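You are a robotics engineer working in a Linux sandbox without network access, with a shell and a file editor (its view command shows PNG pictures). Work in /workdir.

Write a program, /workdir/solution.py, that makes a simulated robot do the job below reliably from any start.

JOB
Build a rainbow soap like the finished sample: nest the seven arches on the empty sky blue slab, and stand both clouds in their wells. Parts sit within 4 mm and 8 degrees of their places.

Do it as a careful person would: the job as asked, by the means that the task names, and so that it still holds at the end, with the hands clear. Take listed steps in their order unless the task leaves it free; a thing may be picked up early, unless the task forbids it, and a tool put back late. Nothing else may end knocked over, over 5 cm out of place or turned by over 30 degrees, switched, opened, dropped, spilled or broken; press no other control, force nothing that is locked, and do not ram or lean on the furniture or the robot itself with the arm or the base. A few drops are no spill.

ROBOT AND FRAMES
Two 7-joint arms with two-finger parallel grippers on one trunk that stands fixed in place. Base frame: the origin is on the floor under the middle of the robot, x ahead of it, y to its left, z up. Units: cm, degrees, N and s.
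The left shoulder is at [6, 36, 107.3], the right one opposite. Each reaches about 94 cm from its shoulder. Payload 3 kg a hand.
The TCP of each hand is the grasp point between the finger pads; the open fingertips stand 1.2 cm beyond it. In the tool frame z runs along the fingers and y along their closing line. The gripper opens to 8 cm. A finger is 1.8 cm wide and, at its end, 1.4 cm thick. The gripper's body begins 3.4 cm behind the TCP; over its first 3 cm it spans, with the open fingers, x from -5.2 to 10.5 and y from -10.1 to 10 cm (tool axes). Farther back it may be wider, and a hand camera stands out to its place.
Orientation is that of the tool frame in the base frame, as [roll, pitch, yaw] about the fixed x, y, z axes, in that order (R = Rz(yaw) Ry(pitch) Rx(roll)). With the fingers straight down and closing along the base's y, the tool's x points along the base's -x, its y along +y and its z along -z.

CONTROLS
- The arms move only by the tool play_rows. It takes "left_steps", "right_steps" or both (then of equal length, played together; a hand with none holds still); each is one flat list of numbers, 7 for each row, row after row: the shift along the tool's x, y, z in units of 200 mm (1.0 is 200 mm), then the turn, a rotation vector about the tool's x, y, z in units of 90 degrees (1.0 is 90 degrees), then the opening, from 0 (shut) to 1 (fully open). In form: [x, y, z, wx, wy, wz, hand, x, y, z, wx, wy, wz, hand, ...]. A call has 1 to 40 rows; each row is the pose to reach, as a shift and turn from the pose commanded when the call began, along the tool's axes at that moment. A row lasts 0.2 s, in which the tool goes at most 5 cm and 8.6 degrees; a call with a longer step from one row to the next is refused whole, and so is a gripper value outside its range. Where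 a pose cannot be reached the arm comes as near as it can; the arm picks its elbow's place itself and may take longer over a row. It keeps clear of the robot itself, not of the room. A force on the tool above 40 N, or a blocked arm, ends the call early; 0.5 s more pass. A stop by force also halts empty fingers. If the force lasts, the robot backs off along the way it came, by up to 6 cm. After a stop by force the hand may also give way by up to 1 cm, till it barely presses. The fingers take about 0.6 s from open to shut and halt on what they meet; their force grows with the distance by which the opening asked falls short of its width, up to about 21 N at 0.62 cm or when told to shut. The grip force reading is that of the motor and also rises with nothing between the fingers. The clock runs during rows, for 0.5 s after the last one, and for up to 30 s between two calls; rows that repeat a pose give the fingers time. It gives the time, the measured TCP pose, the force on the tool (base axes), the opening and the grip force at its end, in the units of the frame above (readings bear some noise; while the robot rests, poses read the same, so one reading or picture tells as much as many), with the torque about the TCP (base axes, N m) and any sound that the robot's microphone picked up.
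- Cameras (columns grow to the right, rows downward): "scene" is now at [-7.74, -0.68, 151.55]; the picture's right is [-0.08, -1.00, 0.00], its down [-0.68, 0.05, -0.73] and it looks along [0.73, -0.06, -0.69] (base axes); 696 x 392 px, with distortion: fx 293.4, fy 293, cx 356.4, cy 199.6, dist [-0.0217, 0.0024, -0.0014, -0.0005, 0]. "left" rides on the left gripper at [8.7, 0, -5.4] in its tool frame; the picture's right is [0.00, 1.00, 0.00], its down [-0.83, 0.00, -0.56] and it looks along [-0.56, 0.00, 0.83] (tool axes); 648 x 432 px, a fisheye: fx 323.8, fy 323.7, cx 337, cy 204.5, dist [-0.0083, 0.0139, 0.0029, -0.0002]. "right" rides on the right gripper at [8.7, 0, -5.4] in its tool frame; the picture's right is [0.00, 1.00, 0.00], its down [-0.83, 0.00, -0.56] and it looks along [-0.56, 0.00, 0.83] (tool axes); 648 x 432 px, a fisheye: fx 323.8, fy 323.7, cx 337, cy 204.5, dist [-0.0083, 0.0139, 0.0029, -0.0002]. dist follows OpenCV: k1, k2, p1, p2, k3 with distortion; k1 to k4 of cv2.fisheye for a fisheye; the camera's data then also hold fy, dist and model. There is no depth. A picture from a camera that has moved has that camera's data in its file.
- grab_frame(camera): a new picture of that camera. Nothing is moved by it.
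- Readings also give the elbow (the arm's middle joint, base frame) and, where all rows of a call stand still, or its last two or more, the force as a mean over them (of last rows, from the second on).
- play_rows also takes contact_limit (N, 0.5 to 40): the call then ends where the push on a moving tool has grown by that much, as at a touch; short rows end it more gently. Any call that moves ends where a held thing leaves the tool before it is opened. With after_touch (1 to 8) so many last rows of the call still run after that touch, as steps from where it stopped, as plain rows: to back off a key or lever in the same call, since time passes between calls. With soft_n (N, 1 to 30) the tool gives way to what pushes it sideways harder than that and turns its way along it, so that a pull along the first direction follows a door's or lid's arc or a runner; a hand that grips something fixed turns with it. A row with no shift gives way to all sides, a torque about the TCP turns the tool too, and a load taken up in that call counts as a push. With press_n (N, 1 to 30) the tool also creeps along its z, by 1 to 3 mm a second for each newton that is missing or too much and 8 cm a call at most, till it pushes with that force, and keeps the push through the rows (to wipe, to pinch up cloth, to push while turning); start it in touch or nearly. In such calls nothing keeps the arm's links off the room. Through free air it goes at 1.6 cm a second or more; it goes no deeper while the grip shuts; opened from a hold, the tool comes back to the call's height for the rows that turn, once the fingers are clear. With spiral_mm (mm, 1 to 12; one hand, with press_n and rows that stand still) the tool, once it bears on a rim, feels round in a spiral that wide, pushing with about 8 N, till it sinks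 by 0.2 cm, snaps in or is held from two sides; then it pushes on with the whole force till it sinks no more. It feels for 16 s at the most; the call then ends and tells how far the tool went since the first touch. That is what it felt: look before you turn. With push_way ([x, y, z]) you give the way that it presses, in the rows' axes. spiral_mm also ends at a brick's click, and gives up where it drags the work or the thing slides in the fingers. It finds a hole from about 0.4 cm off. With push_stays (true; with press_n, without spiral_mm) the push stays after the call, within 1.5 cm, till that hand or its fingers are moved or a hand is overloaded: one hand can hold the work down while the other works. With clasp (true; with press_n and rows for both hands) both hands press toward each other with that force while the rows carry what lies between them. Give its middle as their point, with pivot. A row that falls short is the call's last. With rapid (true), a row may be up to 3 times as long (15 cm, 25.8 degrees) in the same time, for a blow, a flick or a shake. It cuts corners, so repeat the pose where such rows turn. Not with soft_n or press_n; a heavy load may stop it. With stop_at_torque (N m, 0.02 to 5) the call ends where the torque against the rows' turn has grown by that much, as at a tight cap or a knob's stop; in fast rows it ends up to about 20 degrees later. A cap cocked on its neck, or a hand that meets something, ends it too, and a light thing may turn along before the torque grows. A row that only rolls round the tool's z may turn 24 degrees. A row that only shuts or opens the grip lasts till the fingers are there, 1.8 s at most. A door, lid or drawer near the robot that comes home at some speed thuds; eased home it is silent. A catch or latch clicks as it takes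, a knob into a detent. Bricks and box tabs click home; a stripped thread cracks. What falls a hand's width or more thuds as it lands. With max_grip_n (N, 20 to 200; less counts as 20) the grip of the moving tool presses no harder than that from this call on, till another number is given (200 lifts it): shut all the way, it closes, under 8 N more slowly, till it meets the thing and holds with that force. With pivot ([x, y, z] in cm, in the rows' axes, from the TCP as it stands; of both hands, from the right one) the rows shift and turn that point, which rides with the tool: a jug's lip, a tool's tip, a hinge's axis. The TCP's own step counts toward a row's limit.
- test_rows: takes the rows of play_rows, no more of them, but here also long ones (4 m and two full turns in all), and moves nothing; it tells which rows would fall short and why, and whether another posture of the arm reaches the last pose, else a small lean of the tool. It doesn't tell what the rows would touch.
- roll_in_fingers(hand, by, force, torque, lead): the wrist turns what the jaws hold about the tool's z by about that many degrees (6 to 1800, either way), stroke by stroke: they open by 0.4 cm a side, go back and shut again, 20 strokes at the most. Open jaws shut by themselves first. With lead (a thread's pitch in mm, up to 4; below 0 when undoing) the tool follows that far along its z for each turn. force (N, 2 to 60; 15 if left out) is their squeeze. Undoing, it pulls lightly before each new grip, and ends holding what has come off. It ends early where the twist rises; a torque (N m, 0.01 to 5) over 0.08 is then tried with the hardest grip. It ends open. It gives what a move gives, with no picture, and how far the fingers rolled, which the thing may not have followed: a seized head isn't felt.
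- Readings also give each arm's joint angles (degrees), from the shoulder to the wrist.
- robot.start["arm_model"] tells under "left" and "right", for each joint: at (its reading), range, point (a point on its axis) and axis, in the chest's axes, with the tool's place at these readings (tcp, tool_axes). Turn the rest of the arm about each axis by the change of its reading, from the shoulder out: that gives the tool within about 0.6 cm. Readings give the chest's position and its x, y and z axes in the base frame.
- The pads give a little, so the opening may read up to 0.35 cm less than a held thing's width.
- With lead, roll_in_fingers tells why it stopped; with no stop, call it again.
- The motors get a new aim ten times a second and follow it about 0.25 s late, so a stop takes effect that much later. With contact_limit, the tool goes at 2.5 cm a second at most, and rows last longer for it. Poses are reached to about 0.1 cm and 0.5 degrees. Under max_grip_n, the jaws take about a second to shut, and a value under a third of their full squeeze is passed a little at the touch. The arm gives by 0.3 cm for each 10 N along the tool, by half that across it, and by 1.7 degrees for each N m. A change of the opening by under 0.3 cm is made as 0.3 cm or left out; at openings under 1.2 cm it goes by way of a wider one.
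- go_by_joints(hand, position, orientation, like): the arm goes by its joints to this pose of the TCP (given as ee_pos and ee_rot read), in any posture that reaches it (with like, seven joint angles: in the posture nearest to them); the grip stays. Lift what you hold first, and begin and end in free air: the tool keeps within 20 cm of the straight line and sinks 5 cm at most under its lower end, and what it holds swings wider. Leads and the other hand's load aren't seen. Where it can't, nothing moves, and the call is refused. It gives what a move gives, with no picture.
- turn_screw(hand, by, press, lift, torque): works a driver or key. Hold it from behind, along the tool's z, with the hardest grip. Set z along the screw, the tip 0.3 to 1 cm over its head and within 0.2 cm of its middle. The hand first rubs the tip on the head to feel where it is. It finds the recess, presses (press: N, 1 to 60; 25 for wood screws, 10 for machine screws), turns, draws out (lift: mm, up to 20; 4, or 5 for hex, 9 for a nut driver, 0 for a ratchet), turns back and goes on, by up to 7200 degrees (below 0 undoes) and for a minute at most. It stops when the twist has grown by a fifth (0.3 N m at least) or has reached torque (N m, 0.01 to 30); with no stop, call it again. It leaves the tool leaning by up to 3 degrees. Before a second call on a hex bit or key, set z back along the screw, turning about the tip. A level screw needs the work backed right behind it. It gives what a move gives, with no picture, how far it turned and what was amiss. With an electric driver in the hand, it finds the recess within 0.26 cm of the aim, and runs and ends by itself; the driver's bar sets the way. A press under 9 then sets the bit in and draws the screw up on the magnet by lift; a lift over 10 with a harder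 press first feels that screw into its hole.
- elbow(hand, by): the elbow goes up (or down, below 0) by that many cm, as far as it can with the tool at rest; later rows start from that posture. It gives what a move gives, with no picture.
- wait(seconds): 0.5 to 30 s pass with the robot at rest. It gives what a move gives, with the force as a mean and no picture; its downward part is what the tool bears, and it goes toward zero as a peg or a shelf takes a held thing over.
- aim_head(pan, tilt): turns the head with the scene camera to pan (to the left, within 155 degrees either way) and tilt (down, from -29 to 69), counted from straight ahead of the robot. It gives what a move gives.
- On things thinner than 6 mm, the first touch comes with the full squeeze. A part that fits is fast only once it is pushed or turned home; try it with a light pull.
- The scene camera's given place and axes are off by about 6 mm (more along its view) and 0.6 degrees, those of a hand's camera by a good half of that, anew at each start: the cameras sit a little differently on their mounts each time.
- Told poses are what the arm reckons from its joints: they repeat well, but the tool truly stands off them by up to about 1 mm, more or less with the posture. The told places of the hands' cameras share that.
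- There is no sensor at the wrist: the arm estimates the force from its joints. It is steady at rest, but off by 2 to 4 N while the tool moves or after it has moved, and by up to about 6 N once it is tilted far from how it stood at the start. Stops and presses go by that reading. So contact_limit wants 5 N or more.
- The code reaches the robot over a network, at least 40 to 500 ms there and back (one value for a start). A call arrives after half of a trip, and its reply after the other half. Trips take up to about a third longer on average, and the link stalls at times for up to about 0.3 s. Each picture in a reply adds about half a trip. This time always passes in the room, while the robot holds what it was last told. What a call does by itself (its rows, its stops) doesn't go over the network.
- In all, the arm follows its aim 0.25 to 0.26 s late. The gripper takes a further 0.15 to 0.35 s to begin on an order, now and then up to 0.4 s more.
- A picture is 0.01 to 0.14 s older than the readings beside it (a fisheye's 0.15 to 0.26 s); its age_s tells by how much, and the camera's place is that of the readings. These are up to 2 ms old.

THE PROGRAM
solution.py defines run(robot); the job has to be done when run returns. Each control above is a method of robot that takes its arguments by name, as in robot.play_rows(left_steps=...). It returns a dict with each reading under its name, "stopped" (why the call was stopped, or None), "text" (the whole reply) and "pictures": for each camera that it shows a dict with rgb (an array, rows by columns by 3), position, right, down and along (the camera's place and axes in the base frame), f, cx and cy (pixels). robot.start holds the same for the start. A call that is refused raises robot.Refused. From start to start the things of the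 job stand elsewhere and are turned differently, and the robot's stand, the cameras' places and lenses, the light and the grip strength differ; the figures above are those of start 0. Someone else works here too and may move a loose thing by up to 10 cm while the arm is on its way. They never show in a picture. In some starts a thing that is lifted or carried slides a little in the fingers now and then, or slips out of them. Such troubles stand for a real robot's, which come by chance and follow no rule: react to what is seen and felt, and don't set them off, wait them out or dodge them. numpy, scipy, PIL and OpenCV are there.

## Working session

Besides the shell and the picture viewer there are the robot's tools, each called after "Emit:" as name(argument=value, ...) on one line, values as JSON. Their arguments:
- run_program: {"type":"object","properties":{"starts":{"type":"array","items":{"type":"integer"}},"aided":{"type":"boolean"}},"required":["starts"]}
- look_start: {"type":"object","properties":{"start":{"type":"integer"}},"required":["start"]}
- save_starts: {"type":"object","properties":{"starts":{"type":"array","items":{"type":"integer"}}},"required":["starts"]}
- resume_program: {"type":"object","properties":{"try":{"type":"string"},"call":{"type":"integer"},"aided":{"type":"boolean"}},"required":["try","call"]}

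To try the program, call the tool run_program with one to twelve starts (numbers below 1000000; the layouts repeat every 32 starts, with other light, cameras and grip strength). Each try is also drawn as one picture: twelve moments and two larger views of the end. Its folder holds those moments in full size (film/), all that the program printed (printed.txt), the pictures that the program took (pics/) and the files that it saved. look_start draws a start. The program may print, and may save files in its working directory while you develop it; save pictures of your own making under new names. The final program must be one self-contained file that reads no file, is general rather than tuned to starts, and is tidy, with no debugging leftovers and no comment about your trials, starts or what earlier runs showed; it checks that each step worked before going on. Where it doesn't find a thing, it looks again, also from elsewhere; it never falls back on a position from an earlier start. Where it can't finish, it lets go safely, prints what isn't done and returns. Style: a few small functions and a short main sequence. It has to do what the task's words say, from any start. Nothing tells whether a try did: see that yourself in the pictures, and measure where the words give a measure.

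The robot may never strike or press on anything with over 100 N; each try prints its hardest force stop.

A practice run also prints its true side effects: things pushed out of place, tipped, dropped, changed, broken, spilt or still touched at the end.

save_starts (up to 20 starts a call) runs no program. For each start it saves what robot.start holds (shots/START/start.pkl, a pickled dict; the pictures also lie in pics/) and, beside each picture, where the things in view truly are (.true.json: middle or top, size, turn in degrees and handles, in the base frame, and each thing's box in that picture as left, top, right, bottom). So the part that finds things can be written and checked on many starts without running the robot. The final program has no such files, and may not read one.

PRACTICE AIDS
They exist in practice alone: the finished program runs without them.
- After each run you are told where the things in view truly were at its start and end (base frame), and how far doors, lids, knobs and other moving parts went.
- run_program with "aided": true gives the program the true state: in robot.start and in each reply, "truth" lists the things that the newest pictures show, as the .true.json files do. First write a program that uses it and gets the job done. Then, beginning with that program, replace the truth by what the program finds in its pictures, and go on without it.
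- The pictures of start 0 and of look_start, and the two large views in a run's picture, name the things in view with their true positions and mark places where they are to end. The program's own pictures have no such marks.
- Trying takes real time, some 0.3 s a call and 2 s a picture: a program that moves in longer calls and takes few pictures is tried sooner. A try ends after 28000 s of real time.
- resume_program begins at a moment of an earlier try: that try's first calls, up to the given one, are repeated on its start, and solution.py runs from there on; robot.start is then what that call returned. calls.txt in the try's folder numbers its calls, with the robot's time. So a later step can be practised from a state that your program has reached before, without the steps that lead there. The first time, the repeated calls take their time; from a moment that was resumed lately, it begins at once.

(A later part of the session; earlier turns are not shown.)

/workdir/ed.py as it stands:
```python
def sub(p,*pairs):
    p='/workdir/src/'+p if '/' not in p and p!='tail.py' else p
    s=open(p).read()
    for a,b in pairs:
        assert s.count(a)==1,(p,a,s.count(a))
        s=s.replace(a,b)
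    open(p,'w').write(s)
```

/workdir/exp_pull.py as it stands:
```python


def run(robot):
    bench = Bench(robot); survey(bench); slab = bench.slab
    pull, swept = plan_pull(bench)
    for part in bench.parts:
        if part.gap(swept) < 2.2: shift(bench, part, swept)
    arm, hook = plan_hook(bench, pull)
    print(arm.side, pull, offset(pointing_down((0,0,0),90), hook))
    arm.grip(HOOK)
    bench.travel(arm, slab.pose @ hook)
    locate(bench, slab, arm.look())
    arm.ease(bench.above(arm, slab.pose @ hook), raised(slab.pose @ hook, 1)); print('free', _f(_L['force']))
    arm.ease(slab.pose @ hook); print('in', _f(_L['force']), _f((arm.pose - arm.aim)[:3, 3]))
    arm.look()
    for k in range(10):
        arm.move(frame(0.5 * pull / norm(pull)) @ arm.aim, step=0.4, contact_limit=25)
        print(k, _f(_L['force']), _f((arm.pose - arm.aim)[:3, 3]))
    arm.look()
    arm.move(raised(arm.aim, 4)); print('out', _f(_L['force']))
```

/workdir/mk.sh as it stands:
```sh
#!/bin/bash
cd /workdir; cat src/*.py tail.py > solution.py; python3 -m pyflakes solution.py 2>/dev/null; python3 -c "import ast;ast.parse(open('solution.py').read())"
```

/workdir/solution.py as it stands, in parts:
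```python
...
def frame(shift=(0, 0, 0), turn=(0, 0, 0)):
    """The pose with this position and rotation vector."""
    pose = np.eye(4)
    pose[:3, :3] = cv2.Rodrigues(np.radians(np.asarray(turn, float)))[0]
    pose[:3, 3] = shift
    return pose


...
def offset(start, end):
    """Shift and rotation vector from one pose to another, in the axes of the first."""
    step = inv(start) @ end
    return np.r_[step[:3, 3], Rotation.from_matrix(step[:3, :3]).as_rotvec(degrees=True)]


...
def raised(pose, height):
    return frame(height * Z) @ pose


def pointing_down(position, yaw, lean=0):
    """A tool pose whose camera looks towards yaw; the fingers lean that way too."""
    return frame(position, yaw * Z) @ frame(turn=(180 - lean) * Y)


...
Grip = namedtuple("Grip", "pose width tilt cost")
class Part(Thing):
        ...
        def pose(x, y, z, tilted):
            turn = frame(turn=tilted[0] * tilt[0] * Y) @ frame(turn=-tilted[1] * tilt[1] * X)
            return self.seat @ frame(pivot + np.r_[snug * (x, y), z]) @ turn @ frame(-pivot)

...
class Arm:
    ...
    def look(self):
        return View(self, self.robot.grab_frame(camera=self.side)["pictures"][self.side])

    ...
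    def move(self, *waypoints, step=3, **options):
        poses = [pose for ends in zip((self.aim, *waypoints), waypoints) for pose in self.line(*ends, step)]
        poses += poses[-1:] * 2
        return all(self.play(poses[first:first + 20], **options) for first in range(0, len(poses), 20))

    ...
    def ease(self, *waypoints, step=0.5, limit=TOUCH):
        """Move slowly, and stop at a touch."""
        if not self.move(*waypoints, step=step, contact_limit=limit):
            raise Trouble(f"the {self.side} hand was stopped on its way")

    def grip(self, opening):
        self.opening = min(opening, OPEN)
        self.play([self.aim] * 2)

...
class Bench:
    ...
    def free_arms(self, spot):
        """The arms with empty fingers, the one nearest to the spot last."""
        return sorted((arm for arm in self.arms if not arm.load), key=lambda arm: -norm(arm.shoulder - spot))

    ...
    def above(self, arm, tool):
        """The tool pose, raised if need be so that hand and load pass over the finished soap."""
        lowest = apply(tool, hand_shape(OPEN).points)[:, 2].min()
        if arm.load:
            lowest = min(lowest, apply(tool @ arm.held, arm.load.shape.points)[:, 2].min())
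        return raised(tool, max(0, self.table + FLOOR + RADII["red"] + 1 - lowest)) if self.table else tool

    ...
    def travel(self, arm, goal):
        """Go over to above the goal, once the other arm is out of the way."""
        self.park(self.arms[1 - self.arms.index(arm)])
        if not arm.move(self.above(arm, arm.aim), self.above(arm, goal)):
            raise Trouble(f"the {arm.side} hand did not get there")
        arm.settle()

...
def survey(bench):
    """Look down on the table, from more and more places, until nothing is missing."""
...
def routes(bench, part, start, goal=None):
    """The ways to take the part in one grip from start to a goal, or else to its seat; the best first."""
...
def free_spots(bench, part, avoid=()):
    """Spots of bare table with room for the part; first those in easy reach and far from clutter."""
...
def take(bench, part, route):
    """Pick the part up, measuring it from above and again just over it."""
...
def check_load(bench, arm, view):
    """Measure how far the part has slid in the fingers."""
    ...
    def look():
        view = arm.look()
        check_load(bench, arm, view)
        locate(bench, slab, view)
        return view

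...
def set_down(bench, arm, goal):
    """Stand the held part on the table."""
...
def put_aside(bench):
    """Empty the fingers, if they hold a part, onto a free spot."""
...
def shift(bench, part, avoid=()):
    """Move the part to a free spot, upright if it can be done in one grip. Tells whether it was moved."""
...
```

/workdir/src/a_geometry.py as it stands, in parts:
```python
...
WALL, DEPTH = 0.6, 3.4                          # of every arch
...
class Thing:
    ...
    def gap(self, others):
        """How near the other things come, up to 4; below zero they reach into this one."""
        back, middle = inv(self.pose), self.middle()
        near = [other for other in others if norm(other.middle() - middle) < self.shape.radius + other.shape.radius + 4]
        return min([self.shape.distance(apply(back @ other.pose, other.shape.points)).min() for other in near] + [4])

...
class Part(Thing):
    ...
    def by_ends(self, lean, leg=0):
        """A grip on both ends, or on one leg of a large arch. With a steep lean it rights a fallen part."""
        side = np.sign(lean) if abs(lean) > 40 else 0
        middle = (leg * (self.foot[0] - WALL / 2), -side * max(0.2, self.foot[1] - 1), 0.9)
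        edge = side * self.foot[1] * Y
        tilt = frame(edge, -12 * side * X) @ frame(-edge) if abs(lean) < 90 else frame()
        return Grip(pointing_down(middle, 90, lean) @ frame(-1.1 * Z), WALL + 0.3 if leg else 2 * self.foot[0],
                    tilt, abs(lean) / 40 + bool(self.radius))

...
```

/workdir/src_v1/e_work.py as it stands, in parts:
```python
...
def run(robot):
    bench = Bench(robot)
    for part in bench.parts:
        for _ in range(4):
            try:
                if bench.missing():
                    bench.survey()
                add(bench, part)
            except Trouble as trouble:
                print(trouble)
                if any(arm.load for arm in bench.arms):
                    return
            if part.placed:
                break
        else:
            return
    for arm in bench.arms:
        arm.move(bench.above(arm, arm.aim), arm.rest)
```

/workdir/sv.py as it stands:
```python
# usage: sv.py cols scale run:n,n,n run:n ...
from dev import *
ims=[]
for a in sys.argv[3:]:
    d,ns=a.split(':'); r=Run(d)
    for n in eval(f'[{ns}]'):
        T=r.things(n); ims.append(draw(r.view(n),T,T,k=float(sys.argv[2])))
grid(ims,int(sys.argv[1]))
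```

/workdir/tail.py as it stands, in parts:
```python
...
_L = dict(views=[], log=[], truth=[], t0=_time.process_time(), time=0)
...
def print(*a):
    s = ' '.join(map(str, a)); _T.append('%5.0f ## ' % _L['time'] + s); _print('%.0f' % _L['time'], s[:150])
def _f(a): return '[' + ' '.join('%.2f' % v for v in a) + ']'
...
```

```bash
cd /workdir && cat dev.py; cat runs/014_start7/printed.txt | head -30; ls runs/014_start7/film runs/014_start7/pics; python3 sv.py 2 1 014_start7:8,9 014_start20:8,9
```

```text
import pickle,glob,sys,json
def log(*a,**k): pass
exec(''.join(open(f).read() for f in sorted(glob.glob('/workdir/src/*.py'))))
np.set_printoptions(precision=2,suppress=True,linewidth=200)
NOM=frame((8.66,0,-5.39))@np.block([[Rotation.from_euler('xyz',[-34.2,0,90],degrees=True).as_matrix(),np.zeros((3,1))],[np.zeros((1,3)),1]])
class FA:
    def __init__(s,side='right'): s.mount=NOM.copy(); s.balance=np.ones(3); s.side=side; s.load=None
    def view(s,r,p):
        s.pose=frame(r[s.side+'_ee_pos']); s.pose[:3,:3]=Rotation.from_euler('xyz',r[s.side+'_ee_rot'],degrees=True).as_matrix(); s.width=r[s.side+'_gripper_width']
        return View(s,p)
class Run:
    def __init__(s,d): s.d=pickle.load(open(f'/workdir/runs/{d}/log.pkl','rb'))
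    def view(s,n):
        d=s.d['views'][n]; a=FA(d['side']); a.mount,a.balance,a.pose,a.width=d['mount'],d['balance'],d['tool'],d['opening']
        if n<2:
            e=[e for e in s.d['views'][2:] if e['side']==d['side']]
            if e: a.mount,a.balance=e[0]['mount'],e[0]['balance']
        v=View(a,{**d['lens'],'rgb':cv2.imdecode(d['lens']['rgb'],1)}); v.truth=d['truth']; v.n=n; v.d=d; return v
    def things(s,n):
        return [mk(name,pose) for tag,name,q,pose,k in s.d['log'] if k==n and pose is not None]
def mk(name,pose=None):
    t=Thing('slab','sky',slab_shape()) if name=='slab' else Part('white',WELLS[0]) if name=='cloud' else Part(name.split()[0],RECESS)
    t.pose=pose; return t
def draw(view,things,others=(),reach=0.1,k=2):
    im=cv2.resize(view.lens['rgb'][:,:,::-1].copy(),None,fx=k,fy=k,interpolation=cv2.INTER_CUBIC)
    for t in things:
        o=Outline(view,t,[x for x in others if x is not t],reach)
        if not len(o.points): continue
        m=o.misfit(t.pose)*o.reach/3
        for p,e,s in zip(view.project(apply(t.pose,o.points)),m,o.sure):
            cv2.circle(im,tuple(np.int32(((p+.5)*k-.5)*16)),20,(255,255,255) if not s else (0,255,0) if abs(e)<.75 else (0,255,255) if abs(e)<1.5 else (255,0,255),-1,cv2.LINE_AA,4)
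    if hasattr(view,'n'): cv2.putText(im,str(view.n),(5,20),0,.7,(255,255,255),2)
    return im
def grid(ims,cols,f='/workdir/v/a.png'):
    ims=list(ims)
    while len(ims)%cols: ims.append(ims[0]*0)
    cv2.imwrite(f,np.vstack([np.hstack(ims[i:i+cols]) for i in range(0,len(ims),cols)]))
def yaw(p): return np.degrees(np.arctan2(p[1,0],p[0,0]))
80    STOP stopped in row 1 (right hand): the force on the tool passed its limit at 40 [2.00 1.30 4.30]
82 cpu 27
Traceback (most recent call last):
  File "solution.py", line 1212, in run
    _run(_Robot(robot))
    ~~~~^^^^^^^^^^^^^^^
  File "solution.py", line 1147, in run
    if part.gap(swept) < 2.2: shift(bench, part, swept)
                              ~~~~~^^^^^^^^^^^^^^^^^^^^
  File "solution.py", line 1038, in shift
    take(bench, part, route)
    ~~~~^^^^^^^^^^^^^^^^^^^^
  File "solution.py", line 945, in take
    raise Trouble(f"the fingers missed the {part.name}")
<run_path>.Trouble: the fingers missed the purple arch
runs/014_start7/film:
00_0s.png
01_6s.png
02_34s.png
03_34s.png
04_42s.png
05_52s.png
06_58s.png
07_65s.png
08_72s.png
09_72s.png
10_78s.png
11_82s.png

runs/014_start7/pics:
000_left.json
000_left.png
000_right.json
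000_right.png
000_scene.json
000_scene.png
004_right.json
004_right.png
005_left.json
005_left.png
009_left.json
009_left.png
012_left.json
012_left.png
014_left.json
014_left.png
020_right.json
020_right.png
022_right.json
022_right.png
025_right.json
025_right.png
029_right.json
029_right.png
031_right.json
031_right.png
```

View /workdir/v/a.png

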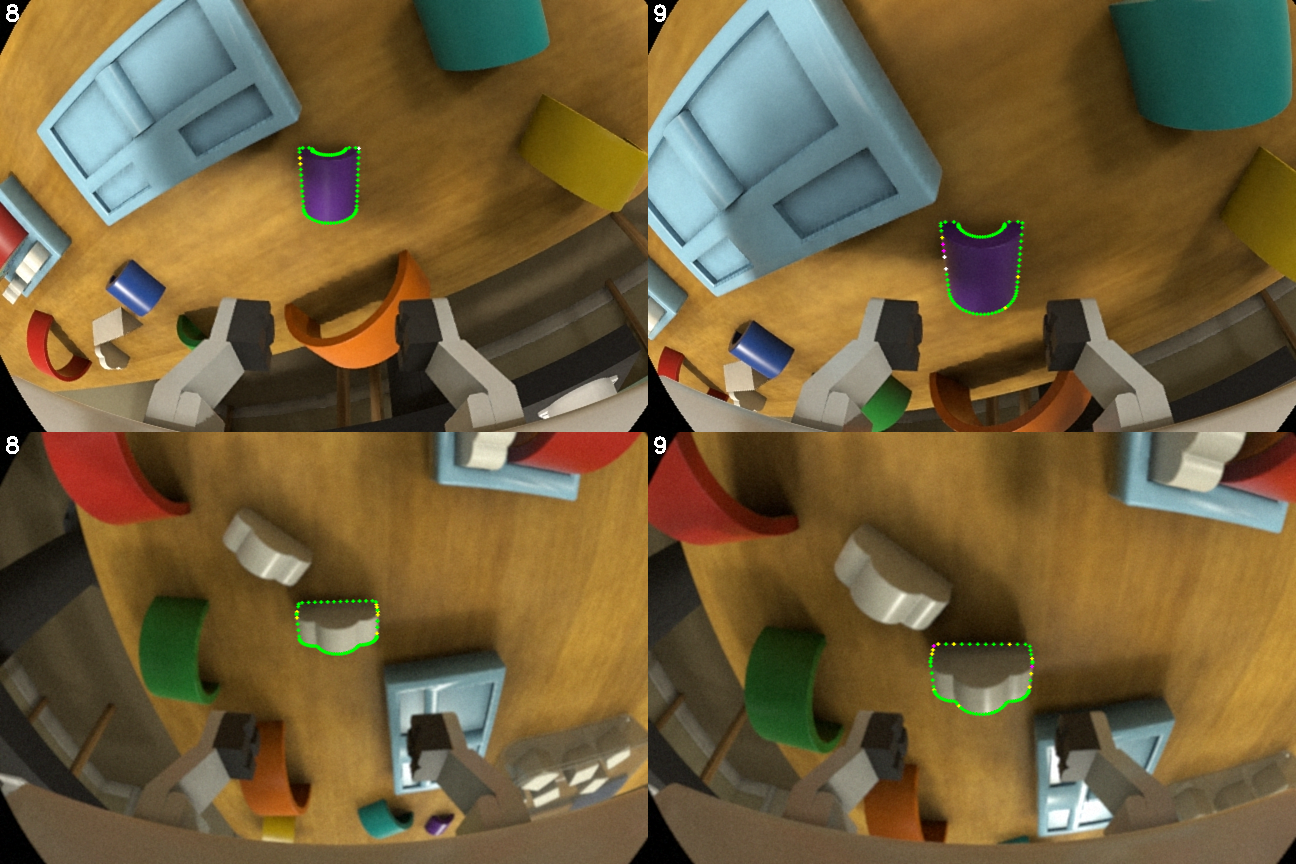

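```bash
cd /workdir && grep -n "PAD\b\|BITE\|def by_ends\|def grasp\|cloud" src_v1/*.py | head -20; cat ed.py; cat > exp_touch.py <<'EOF'


def run(robot):
    bench = Bench(robot); survey(bench); slab = bench.slab
    part = bench.parts[-1]
    spot = next(free_spots(bench, bench.parts[4]))
    arm = bench.free_arms(spot[:3, 3])[-1]
    print('table', bench.table, spot[:3, 3])
    for opening in (4.0,):
        arm.grip(opening)
        yaw = np.degrees(np.arctan2(spot[1, 0], spot[0, 0])) + 90
        yaw = (yaw + 90) % 180 - 90
        tool = pointing_down((*spot[:2, 3], 76 + 1.8), yaw)
        bench.travel(arm, tool)
        arm.ease(tool)
        for z in (1.6, 1.4, 1.3, 1.2, 1.1, 1.0, 0.9, 0.8, 0.7):
            arm.move(pointing_down((*spot[:2, 3], 76 + z), yaw), step=0.3, contact_limit=15)
            print(opening, z, '%.2f' % (arm.pose[2, 3] - 76), _f(_L['force']))
            if _L['force'][2] > 9: break
        arm.look()
        arm.move(raised(arm.aim, 4))
EOF
cat src/*.py exp_touch.py tail.py > solution.py
```

```text
src_v1/a_geometry.py:1:"""Build the rainbow soap: nest seven arches on the empty slab, then stand two clouds in its wells.
src_v1/a_geometry.py:35:BITE = 0.55                                     # how far the fingertips reach over an arch's wall
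src_v1/a_geometry.py:36:PAD = (0.966, 0.913, -0.44, 0.96)                # half width, thickness, top and tip of a finger pad
src_v1/a_geometry.py:156:def cloud_shape():
src_v1/a_geometry.py:199:    (x, thick, top, tip), edges = PAD, []
src_v1/a_geometry.py:244:    """An arch (with its radius) or a cloud, and its seat on the slab."""
src_v1/a_geometry.py:253:            super().__init__("cloud", colour, cloud_shape())
src_v1/a_geometry.py:256:    def grasp(self, lean):
src_v1/a_geometry.py:257:        """The tool's pose on the part: on an arch's two faces, or on a cloud's two ends."""
src_v1/a_geometry.py:259:            return pointing_down((0, 0, 0), 0, lean) @ frame(-(self.radius - BITE + TIP) * Z)
def sub(p,*pairs):
    p='/workdir/src/'+p if '/' not in p and p!='tail.py' else p
    s=open(p).read()
    for a,b in pairs:
        assert s.count(a)==1,(p,a,s.count(a))
        s=s.replace(a,b)
    open(p,'w').write(s)
```

Emit:
run_program(starts=[4], aided=true)

```text
start 4: the program ran to its end; ended at 96 s after 34 calls; force stops 0; side effects: none; picture: runs/015_start4/film.png
truly, at the start (base frame, cm): sky blue soap slab middle [74.6, 4.7, 77.1], turned -88.0 degrees; purple soap arch middle [72.6, -16.5, 76.7], turned -20.0 degrees; blue soap arch middle [66.2, 1.2, 77.0], turned 66.0 degrees; teal soap arch middle [66.5, -18.4, 77.4], turned -91.0 degrees; green soap arch middle [67.2, 11.6, 77.7], turned -84.0 degrees; yellow soap arch middle [58.8, -19.0, 78.0], turned 99.0 degrees; orange soap arch middle [58.8, -3.1, 78.4], turned -107.0 degrees; red soap arch middle [59.4, 23.6, 78.7], turned -80.0 degrees; soap cloud middle [73.4, -7.9, 77.3], turned 123.0 degrees; soap cloud middle [62.2, -11.4, 77.3], turned -21.0 degrees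; sample sign middle [66.1, 21.0, 77.1], turned -111.0 degrees; finished rainbow soap middle [75.2, 21.6, 79.4], turned -90.0 degrees; soap base cube middle [83.9, -11.0, 77.8], turned 5.0 degrees; soap base cube middle [85.0, -6.1, 77.8], turned -28.0 degrees
truly, at the end (base frame, cm): sky blue soap slab middle [74.6, 4.7, 77.1], turned -88.0 degrees; purple soap arch middle [72.6, -16.5, 76.7], turned -20.0 degrees; blue soap arch middle [66.2, 1.2, 77.0], turned 66.0 degrees; teal soap arch middle [66.5, -18.4, 77.4], turned -91.0 degrees; green soap arch middle [67.2, 11.6, 77.7], turned -84.0 degrees; yellow soap arch middle [58.8, -19.0, 78.0], turned 99.0 degrees; orange soap arch middle [58.8, -3.1, 78.4], turned -107.0 degrees; red soap arch middle [59.4, 23.6, 78.7], turned -80.0 degrees; soap cloud middle [73.4, -7.9, 77.3], turned 123.0 degrees; soap cloud middle [62.2, -11.4, 77.3], turned -21.0 degrees; sample sign middle [66.1, 21.0, 77.1], turned -111.0 degrees; finished rainbow soap middle [75.2, 21.6, 79.4], turned -90.0 degrees; soap base cube middle [85.0, -6.1, 77.8], turned -28.0 degrees; soap base cube middle [83.9, -11.0, 77.8], turned 5.0 degrees; soap base cube middle [87.9, -10.3, 77.8], turned 33.0 degrees; soap cube tub middle [89.5, -8.0, 78.2], turned 3.0 degrees
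66 table 76.06220521203025 [59.          8.         76.06220521]
82 4.0 1.6 1.56 [0.40 -1.10 -0.80]
83 4.0 1.4 1.39 [-1.30 -2.00 -0.60]
85 4.0 1.3 1.29 [0.50 -0.30 -1.80]
86 4.0 1.2 1.24 [0.10 -2.00 -1.40]
88 4.0 1.1 1.24 [-0.50 -1.70 0.10]
89 4.0 1.0 1.24 [-1.30 -1.20 2.40]
90 4.0 0.9 1.24 [-2.30 -0.70 4.60]
92 4.0 0.8 1.24 [-3.30 -0.20 6.80]
93 4.0 0.7 1.24 [-4.10 0.30 8.90]
96 cpu 26
```

```bash
cd /workdir && cat > exp_cloud.py <<'EOF'


def run(robot):
    bench = Bench(robot); survey(bench); slab = bench.slab
    part = bench.parts[-1]
    for z in (0.7, 0.9, 1.1, 1.3, 1.5, 0.9, 0.7):
        try:
            part.grips = [Grip(pointing_down((0, 0, z), 90, 0) @ frame(-1.1 * Z), 4.0, frame(), 0)]
            part.other_grips = []; part.tries = 0
            goal = part.pose.copy()
            route = routes(bench, part, part.pose, goal)[0]
            take(bench, part, route)
            arm = route.arm; w = arm.width; goal = part.pose.copy()
            arm.move(bench.above(arm, arm.aim), frame((-6, 0, 2)) @ bench.above(arm, arm.aim))
            held = arm.held
            check_load(bench, arm, arm.look())
            print(z, 'width', w, arm.width, 'slid', _f(offset(held, arm.held)))
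            set_down(bench, arm, goal)
        except Trouble as t:
            print(z, t); survey(bench)
EOF
cat src/*.py exp_cloud.py tail.py > solution.py
```

```text
(no output)
```

Emit:
run_program(starts=[20], aided=true)

```text
start 20: the program crashed; ended at 67 s after 20 calls; force stops 0; side effects: none; picture: runs/016_start20/film.png
truly, at the start (base frame, cm): sky blue soap slab middle [79.7, -0.5, 77.1], turned -83.0 degrees; purple soap arch middle [83.5, -18.5, 76.7], turned 175.0 degrees; blue soap arch middle [74.1, 36.3, 77.0], turned -78.0 degrees; teal soap arch middle [76.9, -14.5, 77.4], turned -47.0 degrees; green soap arch middle [63.6, 7.3, 77.7], turned -99.0 degrees; yellow soap arch middle [65.0, -18.8, 78.0], turned -99.0 degrees; orange soap arch middle [67.5, -4.0, 78.4], turned -83.0 degrees; red soap arch middle [64.3, 20.6, 78.7], turned 88.0 degrees; soap cloud middle [72.7, 9.2, 77.3], turned 180.0 degrees; soap cloud middle [69.7, 13.4, 77.3], turned 140.0 degrees; sample sign middle [71.2, 24.3, 77.1], turned -64.0 degrees; finished rainbow soap middle [80.6, 22.8, 79.4], turned -90.0 degrees; soap base cube middle [88.9, -11.0, 77.8], turned 5.0 degrees
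truly, at the end (base frame, cm): sky blue soap slab middle [79.7, -0.5, 77.1], turned -83.0 degrees; purple soap arch middle [83.5, -18.5, 76.7], turned 175.0 degrees; blue soap arch middle [74.1, 36.3, 77.0], turned -78.0 degrees; teal soap arch middle [76.9, -14.5, 77.4], turned -47.0 degrees; green soap arch middle [63.6, 7.3, 77.7], turned -99.0 degrees; yellow soap arch middle [65.0, -18.8, 78.0], turned -99.0 degrees; orange soap arch middle [67.5, -4.0, 78.4], turned -83.0 degrees; red soap arch middle [64.3, 20.6, 78.7], turned 88.0 degrees; soap cloud middle [72.7, 9.2, 77.3], turned 180.0 degrees; soap cloud middle [69.7, 13.4, 77.3], turned 140.0 degrees; soap base cube middle [90.0, -6.1, 77.8], turned -28.0 degrees; soap base cube middle [88.9, -11.0, 77.8], turned 5.0 degrees; soap base cube middle [92.9, -10.3, 77.8], turned 33.0 degrees; soap cube tub middle [94.5, -8.0, 78.2], turned 3.0 degrees; soap base cube middle [96.0, -7.2, 77.8], turned 12.0 degrees; soap base cube middle [99.9, -5.5, 77.8], turned 40.0 degrees
67 cpu 27
Traceback (most recent call last):
  File "solution.py", line 1212, in run
    _run(_Robot(robot))
    ~~~~^^^^^^^^^^^^^^^
  File "solution.py", line 1151, in run
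    route = routes(bench, part, part.pose, goal)[0]
            ~~~~~~~~~~~~~~~~~~~~~~~~~~~~~~~~~~~~^^^
IndexError: list index out of range
```

```bash
cd /workdir && sed -i 's/    part = bench.parts\[-1\]/    part = min(bench.parts[-2:], key=lambda p: norm(p.middle()[:2] - (72.7, 9.2)))/' exp_cloud.py && cat src/*.py exp_cloud.py tail.py > solution.py
```

```text
(no output)
```

Emit:
run_program(starts=[20], aided=true)

```text
start 20: the program ran to its end; ended at 254 s after 118 calls; force stops 0; side effects: none; picture: runs/017_start20/film.png
truly, at the start (base frame, cm): sky blue soap slab middle [79.7, -0.5, 77.1], turned -83.0 degrees; purple soap arch middle [83.5, -18.5, 76.7], turned 175.0 degrees; blue soap arch middle [74.1, 36.3, 77.0], turned -78.0 degrees; teal soap arch middle [76.9, -14.5, 77.4], turned -47.0 degrees; green soap arch middle [63.6, 7.3, 77.7], turned -99.0 degrees; yellow soap arch middle [65.0, -18.8, 78.0], turned -99.0 degrees; orange soap arch middle [67.5, -4.0, 78.4], turned -83.0 degrees; red soap arch middle [64.3, 20.6, 78.7], turned 88.0 degrees; soap cloud middle [72.7, 9.2, 77.3], turned 180.0 degrees; soap cloud middle [69.7, 13.4, 77.3], turned 140.0 degrees; sample sign middle [71.2, 24.3, 77.1], turned -64.0 degrees; finished rainbow soap middle [80.6, 22.8, 79.4], turned -90.0 degrees; soap base cube middle [88.9, -11.0, 77.8], turned 5.0 degrees
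truly, at the end (base frame, cm): sky blue soap slab middle [79.7, -0.5, 77.1], turned -83.0 degrees; purple soap arch middle [83.5, -18.5, 76.7], turned 175.0 degrees; blue soap arch middle [74.1, 36.3, 77.0], turned -78.0 degrees; teal soap arch middle [76.9, -14.5, 77.4], turned -47.0 degrees; green soap arch middle [63.6, 7.3, 77.7], turned -99.0 degrees; yellow soap arch middle [65.0, -18.8, 78.0], turned -99.0 degrees; orange soap arch middle [67.5, -4.0, 78.4], turned -83.0 degrees; red soap arch middle [64.3, 20.6, 78.7], turned 88.0 degrees; soap cloud middle [73.0, 9.1, 77.4], turned -179.0 degrees; soap cloud middle [69.7, 13.4, 77.3], turned 140.0 degrees; sample sign middle [71.2, 24.3, 77.1], turned -64.0 degrees; finished rainbow soap middle [80.6, 22.8, 79.4], turned -90.0 degrees; soap base cube middle [90.0, -6.1, 77.8], turned -28.0 degrees; soap base cube middle [88.9, -11.0, 77.8], turned 5.0 degrees; soap cube tub middle [94.5, -8.0, 78.2], turned 3.0 degrees; soap base cube middle [92.9, -10.3, 77.8], turned 33.0 degrees
88 0.7 width 3.92 3.92 slid [-0.00 -0.03 0.05 -0.00 0.00 -0.00]
112 0.9 width 3.9 3.9 slid [-0.00 -0.04 0.03 0.00 -0.00 -0.00]
136 1.1 width 3.9 3.9 slid [0.00 0.05 0.03 0.00 0.00 0.00]
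159    STOP stopped in row 2 (left hand): the held thing left the tool; the commanded p [0.90 -0.10 1.50]
159 1.3 the cloud slipped out of the fingers
189    STOP stopped in row 1 (left hand): the held thing left the tool; the commanded p [-0.90 -0.80 8.10]
191 1.5 the fingers missed the cloud
219 0.9 width 3.9 3.9 slid [-0.00 -0.09 0.04 0.00 -0.00 0.00]
244 0.7 width 3.92 3.92 slid [-0.00 -0.12 0.10 0.00 -0.00 0.00]
254 cpu 31
```

```bash
cd /workdir && python3 - <<'EOF'
from ed import sub
sub('a_geometry.py',("""        middle = (leg * (self.foot[0] - WALL / 2), -side * max(0.2, self.foot[1] - 1), 0.9)
""","""        height = 0.9 if side else 0.35 if self.radius else 0.8      # the pads must meet it where it is widest
        middle = (leg * (self.foot[0] - WALL / 2), -side * max(0.2, self.foot[1] - 1), height)
"""))
sub('/workdir/exp_pull.py',("""    for part in bench.parts:
        if part.gap(swept) < 2.2: shift(bench, part, swept)
""","""    for _ in range(4):
        try:
            for part in bench.parts:
                if part.gap(swept) < 2.2: shift(bench, part, swept)
            break
        except Trouble as t:
            print(t); survey(bench); put_aside(bench)
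"""))
EOF
cat src/*.py exp_pull.py tail.py > solution.py
```

```text
(no output)
```

Emit:
run_program(starts=[7,20], aided=true)

```text
start 7: the program ran to its end; ended at 121 s after 53 calls; force stops 0; side effects: none; picture: runs/018_start7/film.png
truly, at the start (base frame, cm): sky blue soap slab middle [83.5, -14.5, 77.1], turned -96.0 degrees; purple soap arch middle [75.6, -19.7, 76.7], turned 59.0 degrees; blue soap arch middle [75.9, -2.4, 77.0], turned -88.0 degrees; teal soap arch middle [79.3, -29.6, 77.4], turned 83.0 degrees; green soap arch middle [69.2, -5.6, 77.7], turned -102.0 degrees; yellow soap arch middle [70.4, -33.0, 78.0], turned -134.0 degrees; orange soap arch middle [67.3, -16.4, 78.4], turned -87.0 degrees; red soap arch middle [74.6, 21.1, 78.7], turned 145.0 degrees; soap cloud middle [70.4, 12.3, 77.3], turned 174.0 degrees; soap cloud middle [84.9, -33.4, 77.3], turned -129.0 degrees; sample sign middle [73.4, 6.2, 77.1], turned -91.0 degrees
truly, at the end (base frame, cm): sky blue soap slab middle [79.5, -15.4, 77.1], turned -96.0 degrees; purple soap arch middle [75.1, -25.2, 76.7], turned 58.0 degrees; blue soap arch middle [75.9, -2.4, 77.0], turned -88.0 degrees; teal soap arch middle [79.3, -29.6, 77.4], turned 83.0 degrees; green soap arch middle [69.2, -5.6, 77.7], turned -102.0 degrees; yellow soap arch middle [70.4, -33.0, 78.0], turned -134.0 degrees; orange soap arch middle [67.3, -16.4, 78.4], turned -87.0 degrees; red soap arch middle [74.6, 21.1, 78.7], turned 145.0 degrees; soap cloud middle [70.4, 12.3, 77.3], turned 174.0 degrees; soap cloud middle [84.9, -33.4, 77.3], turned -129.0 degrees; soap base cube middle [95.0, -21.1, 77.8], turned -28.0 degrees; soap base cube middle [93.9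, -26.0, 77.8], turned 5.0 degrees; soap base cube middle [97.9, -25.3, 77.8], turned 33.0 degrees; soap cube tub middle [99.5, -23.0, 78.2], turned 3.0 degrees; soap base cube middle [101.0, -22.2, 77.8], turned 12.0 degrees; finished rainbow soap middle [85.2, 6.2, 79.4], turned -90.0 degrees
68 the purple arch is not where it was
84 right [-1.92730721 -0.53430977  0.        ] [-8.79417146e-01  9.42027189e-16 -2.86204813e+00 -2.34947146e+01
  1.80646105e-15  1.78460075e+02]
102 free [-0.10 1.10 -1.30]
104 in [-0.30 1.00 -1.00] [-0.07 -0.00 -0.02]
106 0 [0.10 1.10 -1.20] [-0.06 -0.03 -0.04]
107 1 [1.30 1.00 -1.20] [-0.06 -0.06 -0.02]
108 2 [1.60 0.90 0.60] [-0.07 -0.03 0.03]
110 3 [1.00 0.90 0.60] [-0.08 -0.02 0.01]
112 4 [0.80 0.50 -0.60] [-0.04 -0.02 -0.00]
113 5 [2.20 0.60 -0.10] [-0.08 -0.08 0.05]
114 6 [2.60 0.40 0.70] [-0.07 -0.03 0.04]
116 7 [1.30 0.50 -0.10] [-0.06 0.02 0.03]
117 8 [2.10 1.10 -0.30] [-0.07 -0.02 -0.03]
119 9 [1.40 0.20 -0.30] [-0.04 0.02 0.07]
121 out [0.40 0.90 -2.50]
121 cpu 22

start 20: the program ran to its end; ended at 188 s after 76 calls; force stops 0; side effects: none; picture: runs/018_start20/film.png
truly, at the start (base frame, cm): sky blue soap slab middle [79.7, -0.5, 77.1], turned -83.0 degrees; purple soap arch middle [83.5, -18.5, 76.7], turned 175.0 degrees; blue soap arch middle [74.1, 36.3, 77.0], turned -78.0 degrees; teal soap arch middle [76.9, -14.5, 77.4], turned -47.0 degrees; green soap arch middle [63.6, 7.3, 77.7], turned -99.0 degrees; yellow soap arch middle [65.0, -18.8, 78.0], turned -99.0 degrees; orange soap arch middle [67.5, -4.0, 78.4], turned -83.0 degrees; red soap arch middle [64.3, 20.6, 78.7], turned 88.0 degrees; soap cloud middle [72.7, 9.2, 77.3], turned 180.0 degrees; soap cloud middle [69.7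, 13.4, 77.3], turned 140.0 degrees; sample sign middle [71.2, 24.3, 77.1], turned -64.0 degrees; finished rainbow soap middle [80.6, 22.8, 79.4], turned -90.0 degrees; soap base cube middle [88.9, -11.0, 77.8], turned 5.0 degrees
truly, at the end (base frame, cm): sky blue soap slab middle [76.0, 1.3, 77.1], turned -82.0 degrees; purple soap arch middle [83.5, -18.5, 76.7], turned 175.0 degrees; blue soap arch middle [74.1, 36.3, 77.0], turned -78.0 degrees; teal soap arch middle [76.9, -14.5, 77.4], turned -47.0 degrees; green soap arch middle [63.6, 7.3, 77.7], turned -99.0 degrees; yellow soap arch middle [65.0, -18.8, 78.0], turned -99.0 degrees; orange soap arch middle [67.5, -4.0, 78.4], turned -83.0 degrees; red soap arch middle [64.3, 20.6, 78.7], turned 88.0 degrees; soap cloud middle [69.0, 6.1, 77.4], turned -90.0 degrees; soap cloud middle [69.7, 13.4, 77.3], turned 140.0 degrees; soap base cube middle [90.0, -6.1, 77.8], turned -28.0 degrees; soap base cube middle [88.9, -11.0, 77.8], turned 5.0 degrees; soap base cube middle [92.9, -10.3, 77.8], turned 33.0 degrees; soap cube tub middle [94.5, -8.0, 78.2], turned 3.0 degrees; finished rainbow soap middle [80.6, 22.8, 79.4], turned -90.0 degrees; soap base cube middle [96.0, -7.2, 77.8], turned 12.0 degrees
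84    STOP stopped in row 4 (left hand): the held thing left the tool; the commanded p [1.40 -0.50 0.20]
84 the cloud slipped out of the fingers
106 the cloud is not where it was
150 right [-2.68890683  1.33033081  0.        ] [-8.79417146e-01  1.83020561e-15 -2.86204813e+00 -2.34947146e+01
  1.42560808e-15  1.78460075e+02]
169 free [-0.80 1.10 -0.50]
170 in [-1.50 2.00 -1.40] [0.06 -0.02 0.07]
172 0 [-0.10 1.00 -2.70] [0.05 -0.03 0.01]
174 1 [-0.70 1.30 -2.70] [0.04 -0.04 0.06]
175 2 [0.80 0.10 -2.10] [-0.02 -0.01 0.06]
177 3 [1.30 1.30 -1.30] [0.06 -0.04 0.06]
178 4 [0.50 1.00 -3.60] [-0.01 -0.05 0.03]
180 5 [0.20 1.10 -3.40] [0.05 -0.07 0.04]
181 6 [1.30 1.20 -2.20] [0.02 -0.03 0.07]
183 7 [1.70 1.00 -2.10] [0.06 -0.07 0.02]
184 8 [2.20 0.00 -2.10] [0.06 -0.06 0.05]
186 9 [2.50 0.60 -1.50] [-0.00 -0.02 0.03]
188 out [0.30 -0.30 -3.10]
188 cpu 31
```

```bash
cd /workdir && tail -n +12 runs/018_start20/log.txt | grep -v '##.*\[' | cut -c1-170; echo;  tail -n +12 runs/018_start7/log.txt | grep -v '##.*\[' | cut -c1-170
```

```text
   39 inspect slab q0.94 [79.68 -0.57 76.04] -82.6 err [-0.02 -0.07 0.04] 0.4 tilt 0 left v3
   59 inspect slab q0.99 [79.66 -0.44 75.98] -82.6 err [-0.04 0.06 -0.02] 0.4 tilt 0 right v6
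   59 shift cloud q10.00 [69.00 6.00 76.01] 90.0 err [-3.70 -3.20 0.03] -90.0 tilt 0 (np.float64(0.11), 'left')
   74 locate cloud q0.98 [72.68 9.13 76.01] 180.0 err [-0.02 -0.07 0.03] -0.0 tilt 0 v8
   77 locate cloud q0.98 [72.68 9.10 76.01] 179.9 err [-0.02 -0.10 0.03] -0.1 tilt 0 v9
   82 taken cloud q0.00 [72.66 9.10 76.01] 179.8 err [-0.05 -0.10 0.03] -0.2 tilt 0 ('left', 3.92)
   84 ## the cloud slipped out of the fingers
   91 search cloud q0.91 [72.59 9.38 76.01] -3.2 err [-0.11 -0.02 -0.07] -3.2 tilt 0 [0.43, 0.62]
   91 shift cloud q10.00 [69.00 6.00 76.01] 90.0 err [-3.70 -3.40 -0.07] -90.0 tilt 0 (np.float64(0.11), 'left')
  106 locate cloud q0.00 [72.59 9.38 76.01] 176.8 err [2.89 -4.02 0.03] 36.8 tilt 0 v12
  106 ## the cloud is not where it was
  115 search cloud q0.98 [69.28 3.20 76.01] -0.2 err [-0.02 -0.00 -0.07] -1.2 tilt 0 [0.51, 0.51]
  115 shift cloud q10.00 [69.00 6.00 76.01] 90.0 err [-0.30 2.80 -0.07] 89.0 tilt 0 (np.float64(0.7), 'left')
  129 locate cloud q0.95 [69.34 3.07 76.01] -178.9 err [0.04 -0.13 -0.07] 0.1 tilt 0 v15
  132 locate cloud q0.99 [69.32 3.08 76.01] -178.7 err [0.02 -0.12 -0.07] 0.3 tilt 0 v16
  137 taken cloud q0.00 [69.30 3.08 76.01] -178.6 err [-0.00 -0.12 -0.07] 0.4 tilt 0 ('left', 3.92)
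  141 load cloud q0.96 [69.01 5.94 83.81] -90.5 err [-0.01 -0.16 0.04] -0.5 tilt 0 [0.02 -0.00 -0.03 0.41 0.26 -0.28] v17
  1.42560808e-15  1.78460075e+02]
  165 settle  q0.23 [-0.01 -0.19 -0.13 0.14 0.10 -0.15]
  165 locate slab q0.97 [79.61 -0.43 76.01] -82.3 err [-0.09 0.07 0.01] 0.7 tilt 0 v18
  188 ## cpu 31

   39 inspect slab q0.97 [83.62 -14.61 75.99] -96.3 err [0.12 -0.11 -0.01] -0.3 tilt 0 left v3
   58 inspect slab q0.92 [83.55 -14.48 75.97] -96.2 err [0.05 0.02 -0.03] -0.2 tilt 0 right v6
   58 shift purple arch q2.00 [73.00 -14.00 75.98] 90.0 err [-2.60 5.70 -0.02] 31.0 tilt 0 (np.float64(1.11), 'right')
   65 locate purple arch q0.98 [75.53 -19.67 75.98] 58.6 err [-0.07 0.03 -0.02] -0.4 tilt 0 v8
   65 share blue arch q0.68 (1.0,) v8
   68 locate purple arch q0.00 [75.40 -19.65 75.98] 58.7 err [0.30 5.55 -0.02] 0.7 tilt 0 v9
   68 ## the purple arch is not where it was
   79 share yellow arch q0.67 (1.72,) v10
   79 share teal arch q0.64 (1.96,) v10
   79 search purple arch q0.79 [75.12 -25.25 75.98] 59.0 err [0.02 -0.05 -0.02] 1.0 tilt 0 []
   84 share teal arch q0.68 (3.65,) v10
   84 search purple arch q0.91 [75.13 -25.23 75.98] 58.5 err [0.03 -0.03 -0.02] 0.5 tilt 0 []
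  1.80646105e-15  1.78460075e+02]
   98 locate slab q0.98 [83.52 -14.49 75.98] -96.4 err [0.02 0.01 -0.02] -0.4 tilt 0 v14
  121 ## cpu 22
```

```bash
cd /workdir && ./mk.sh
```

```text
(no output)
```

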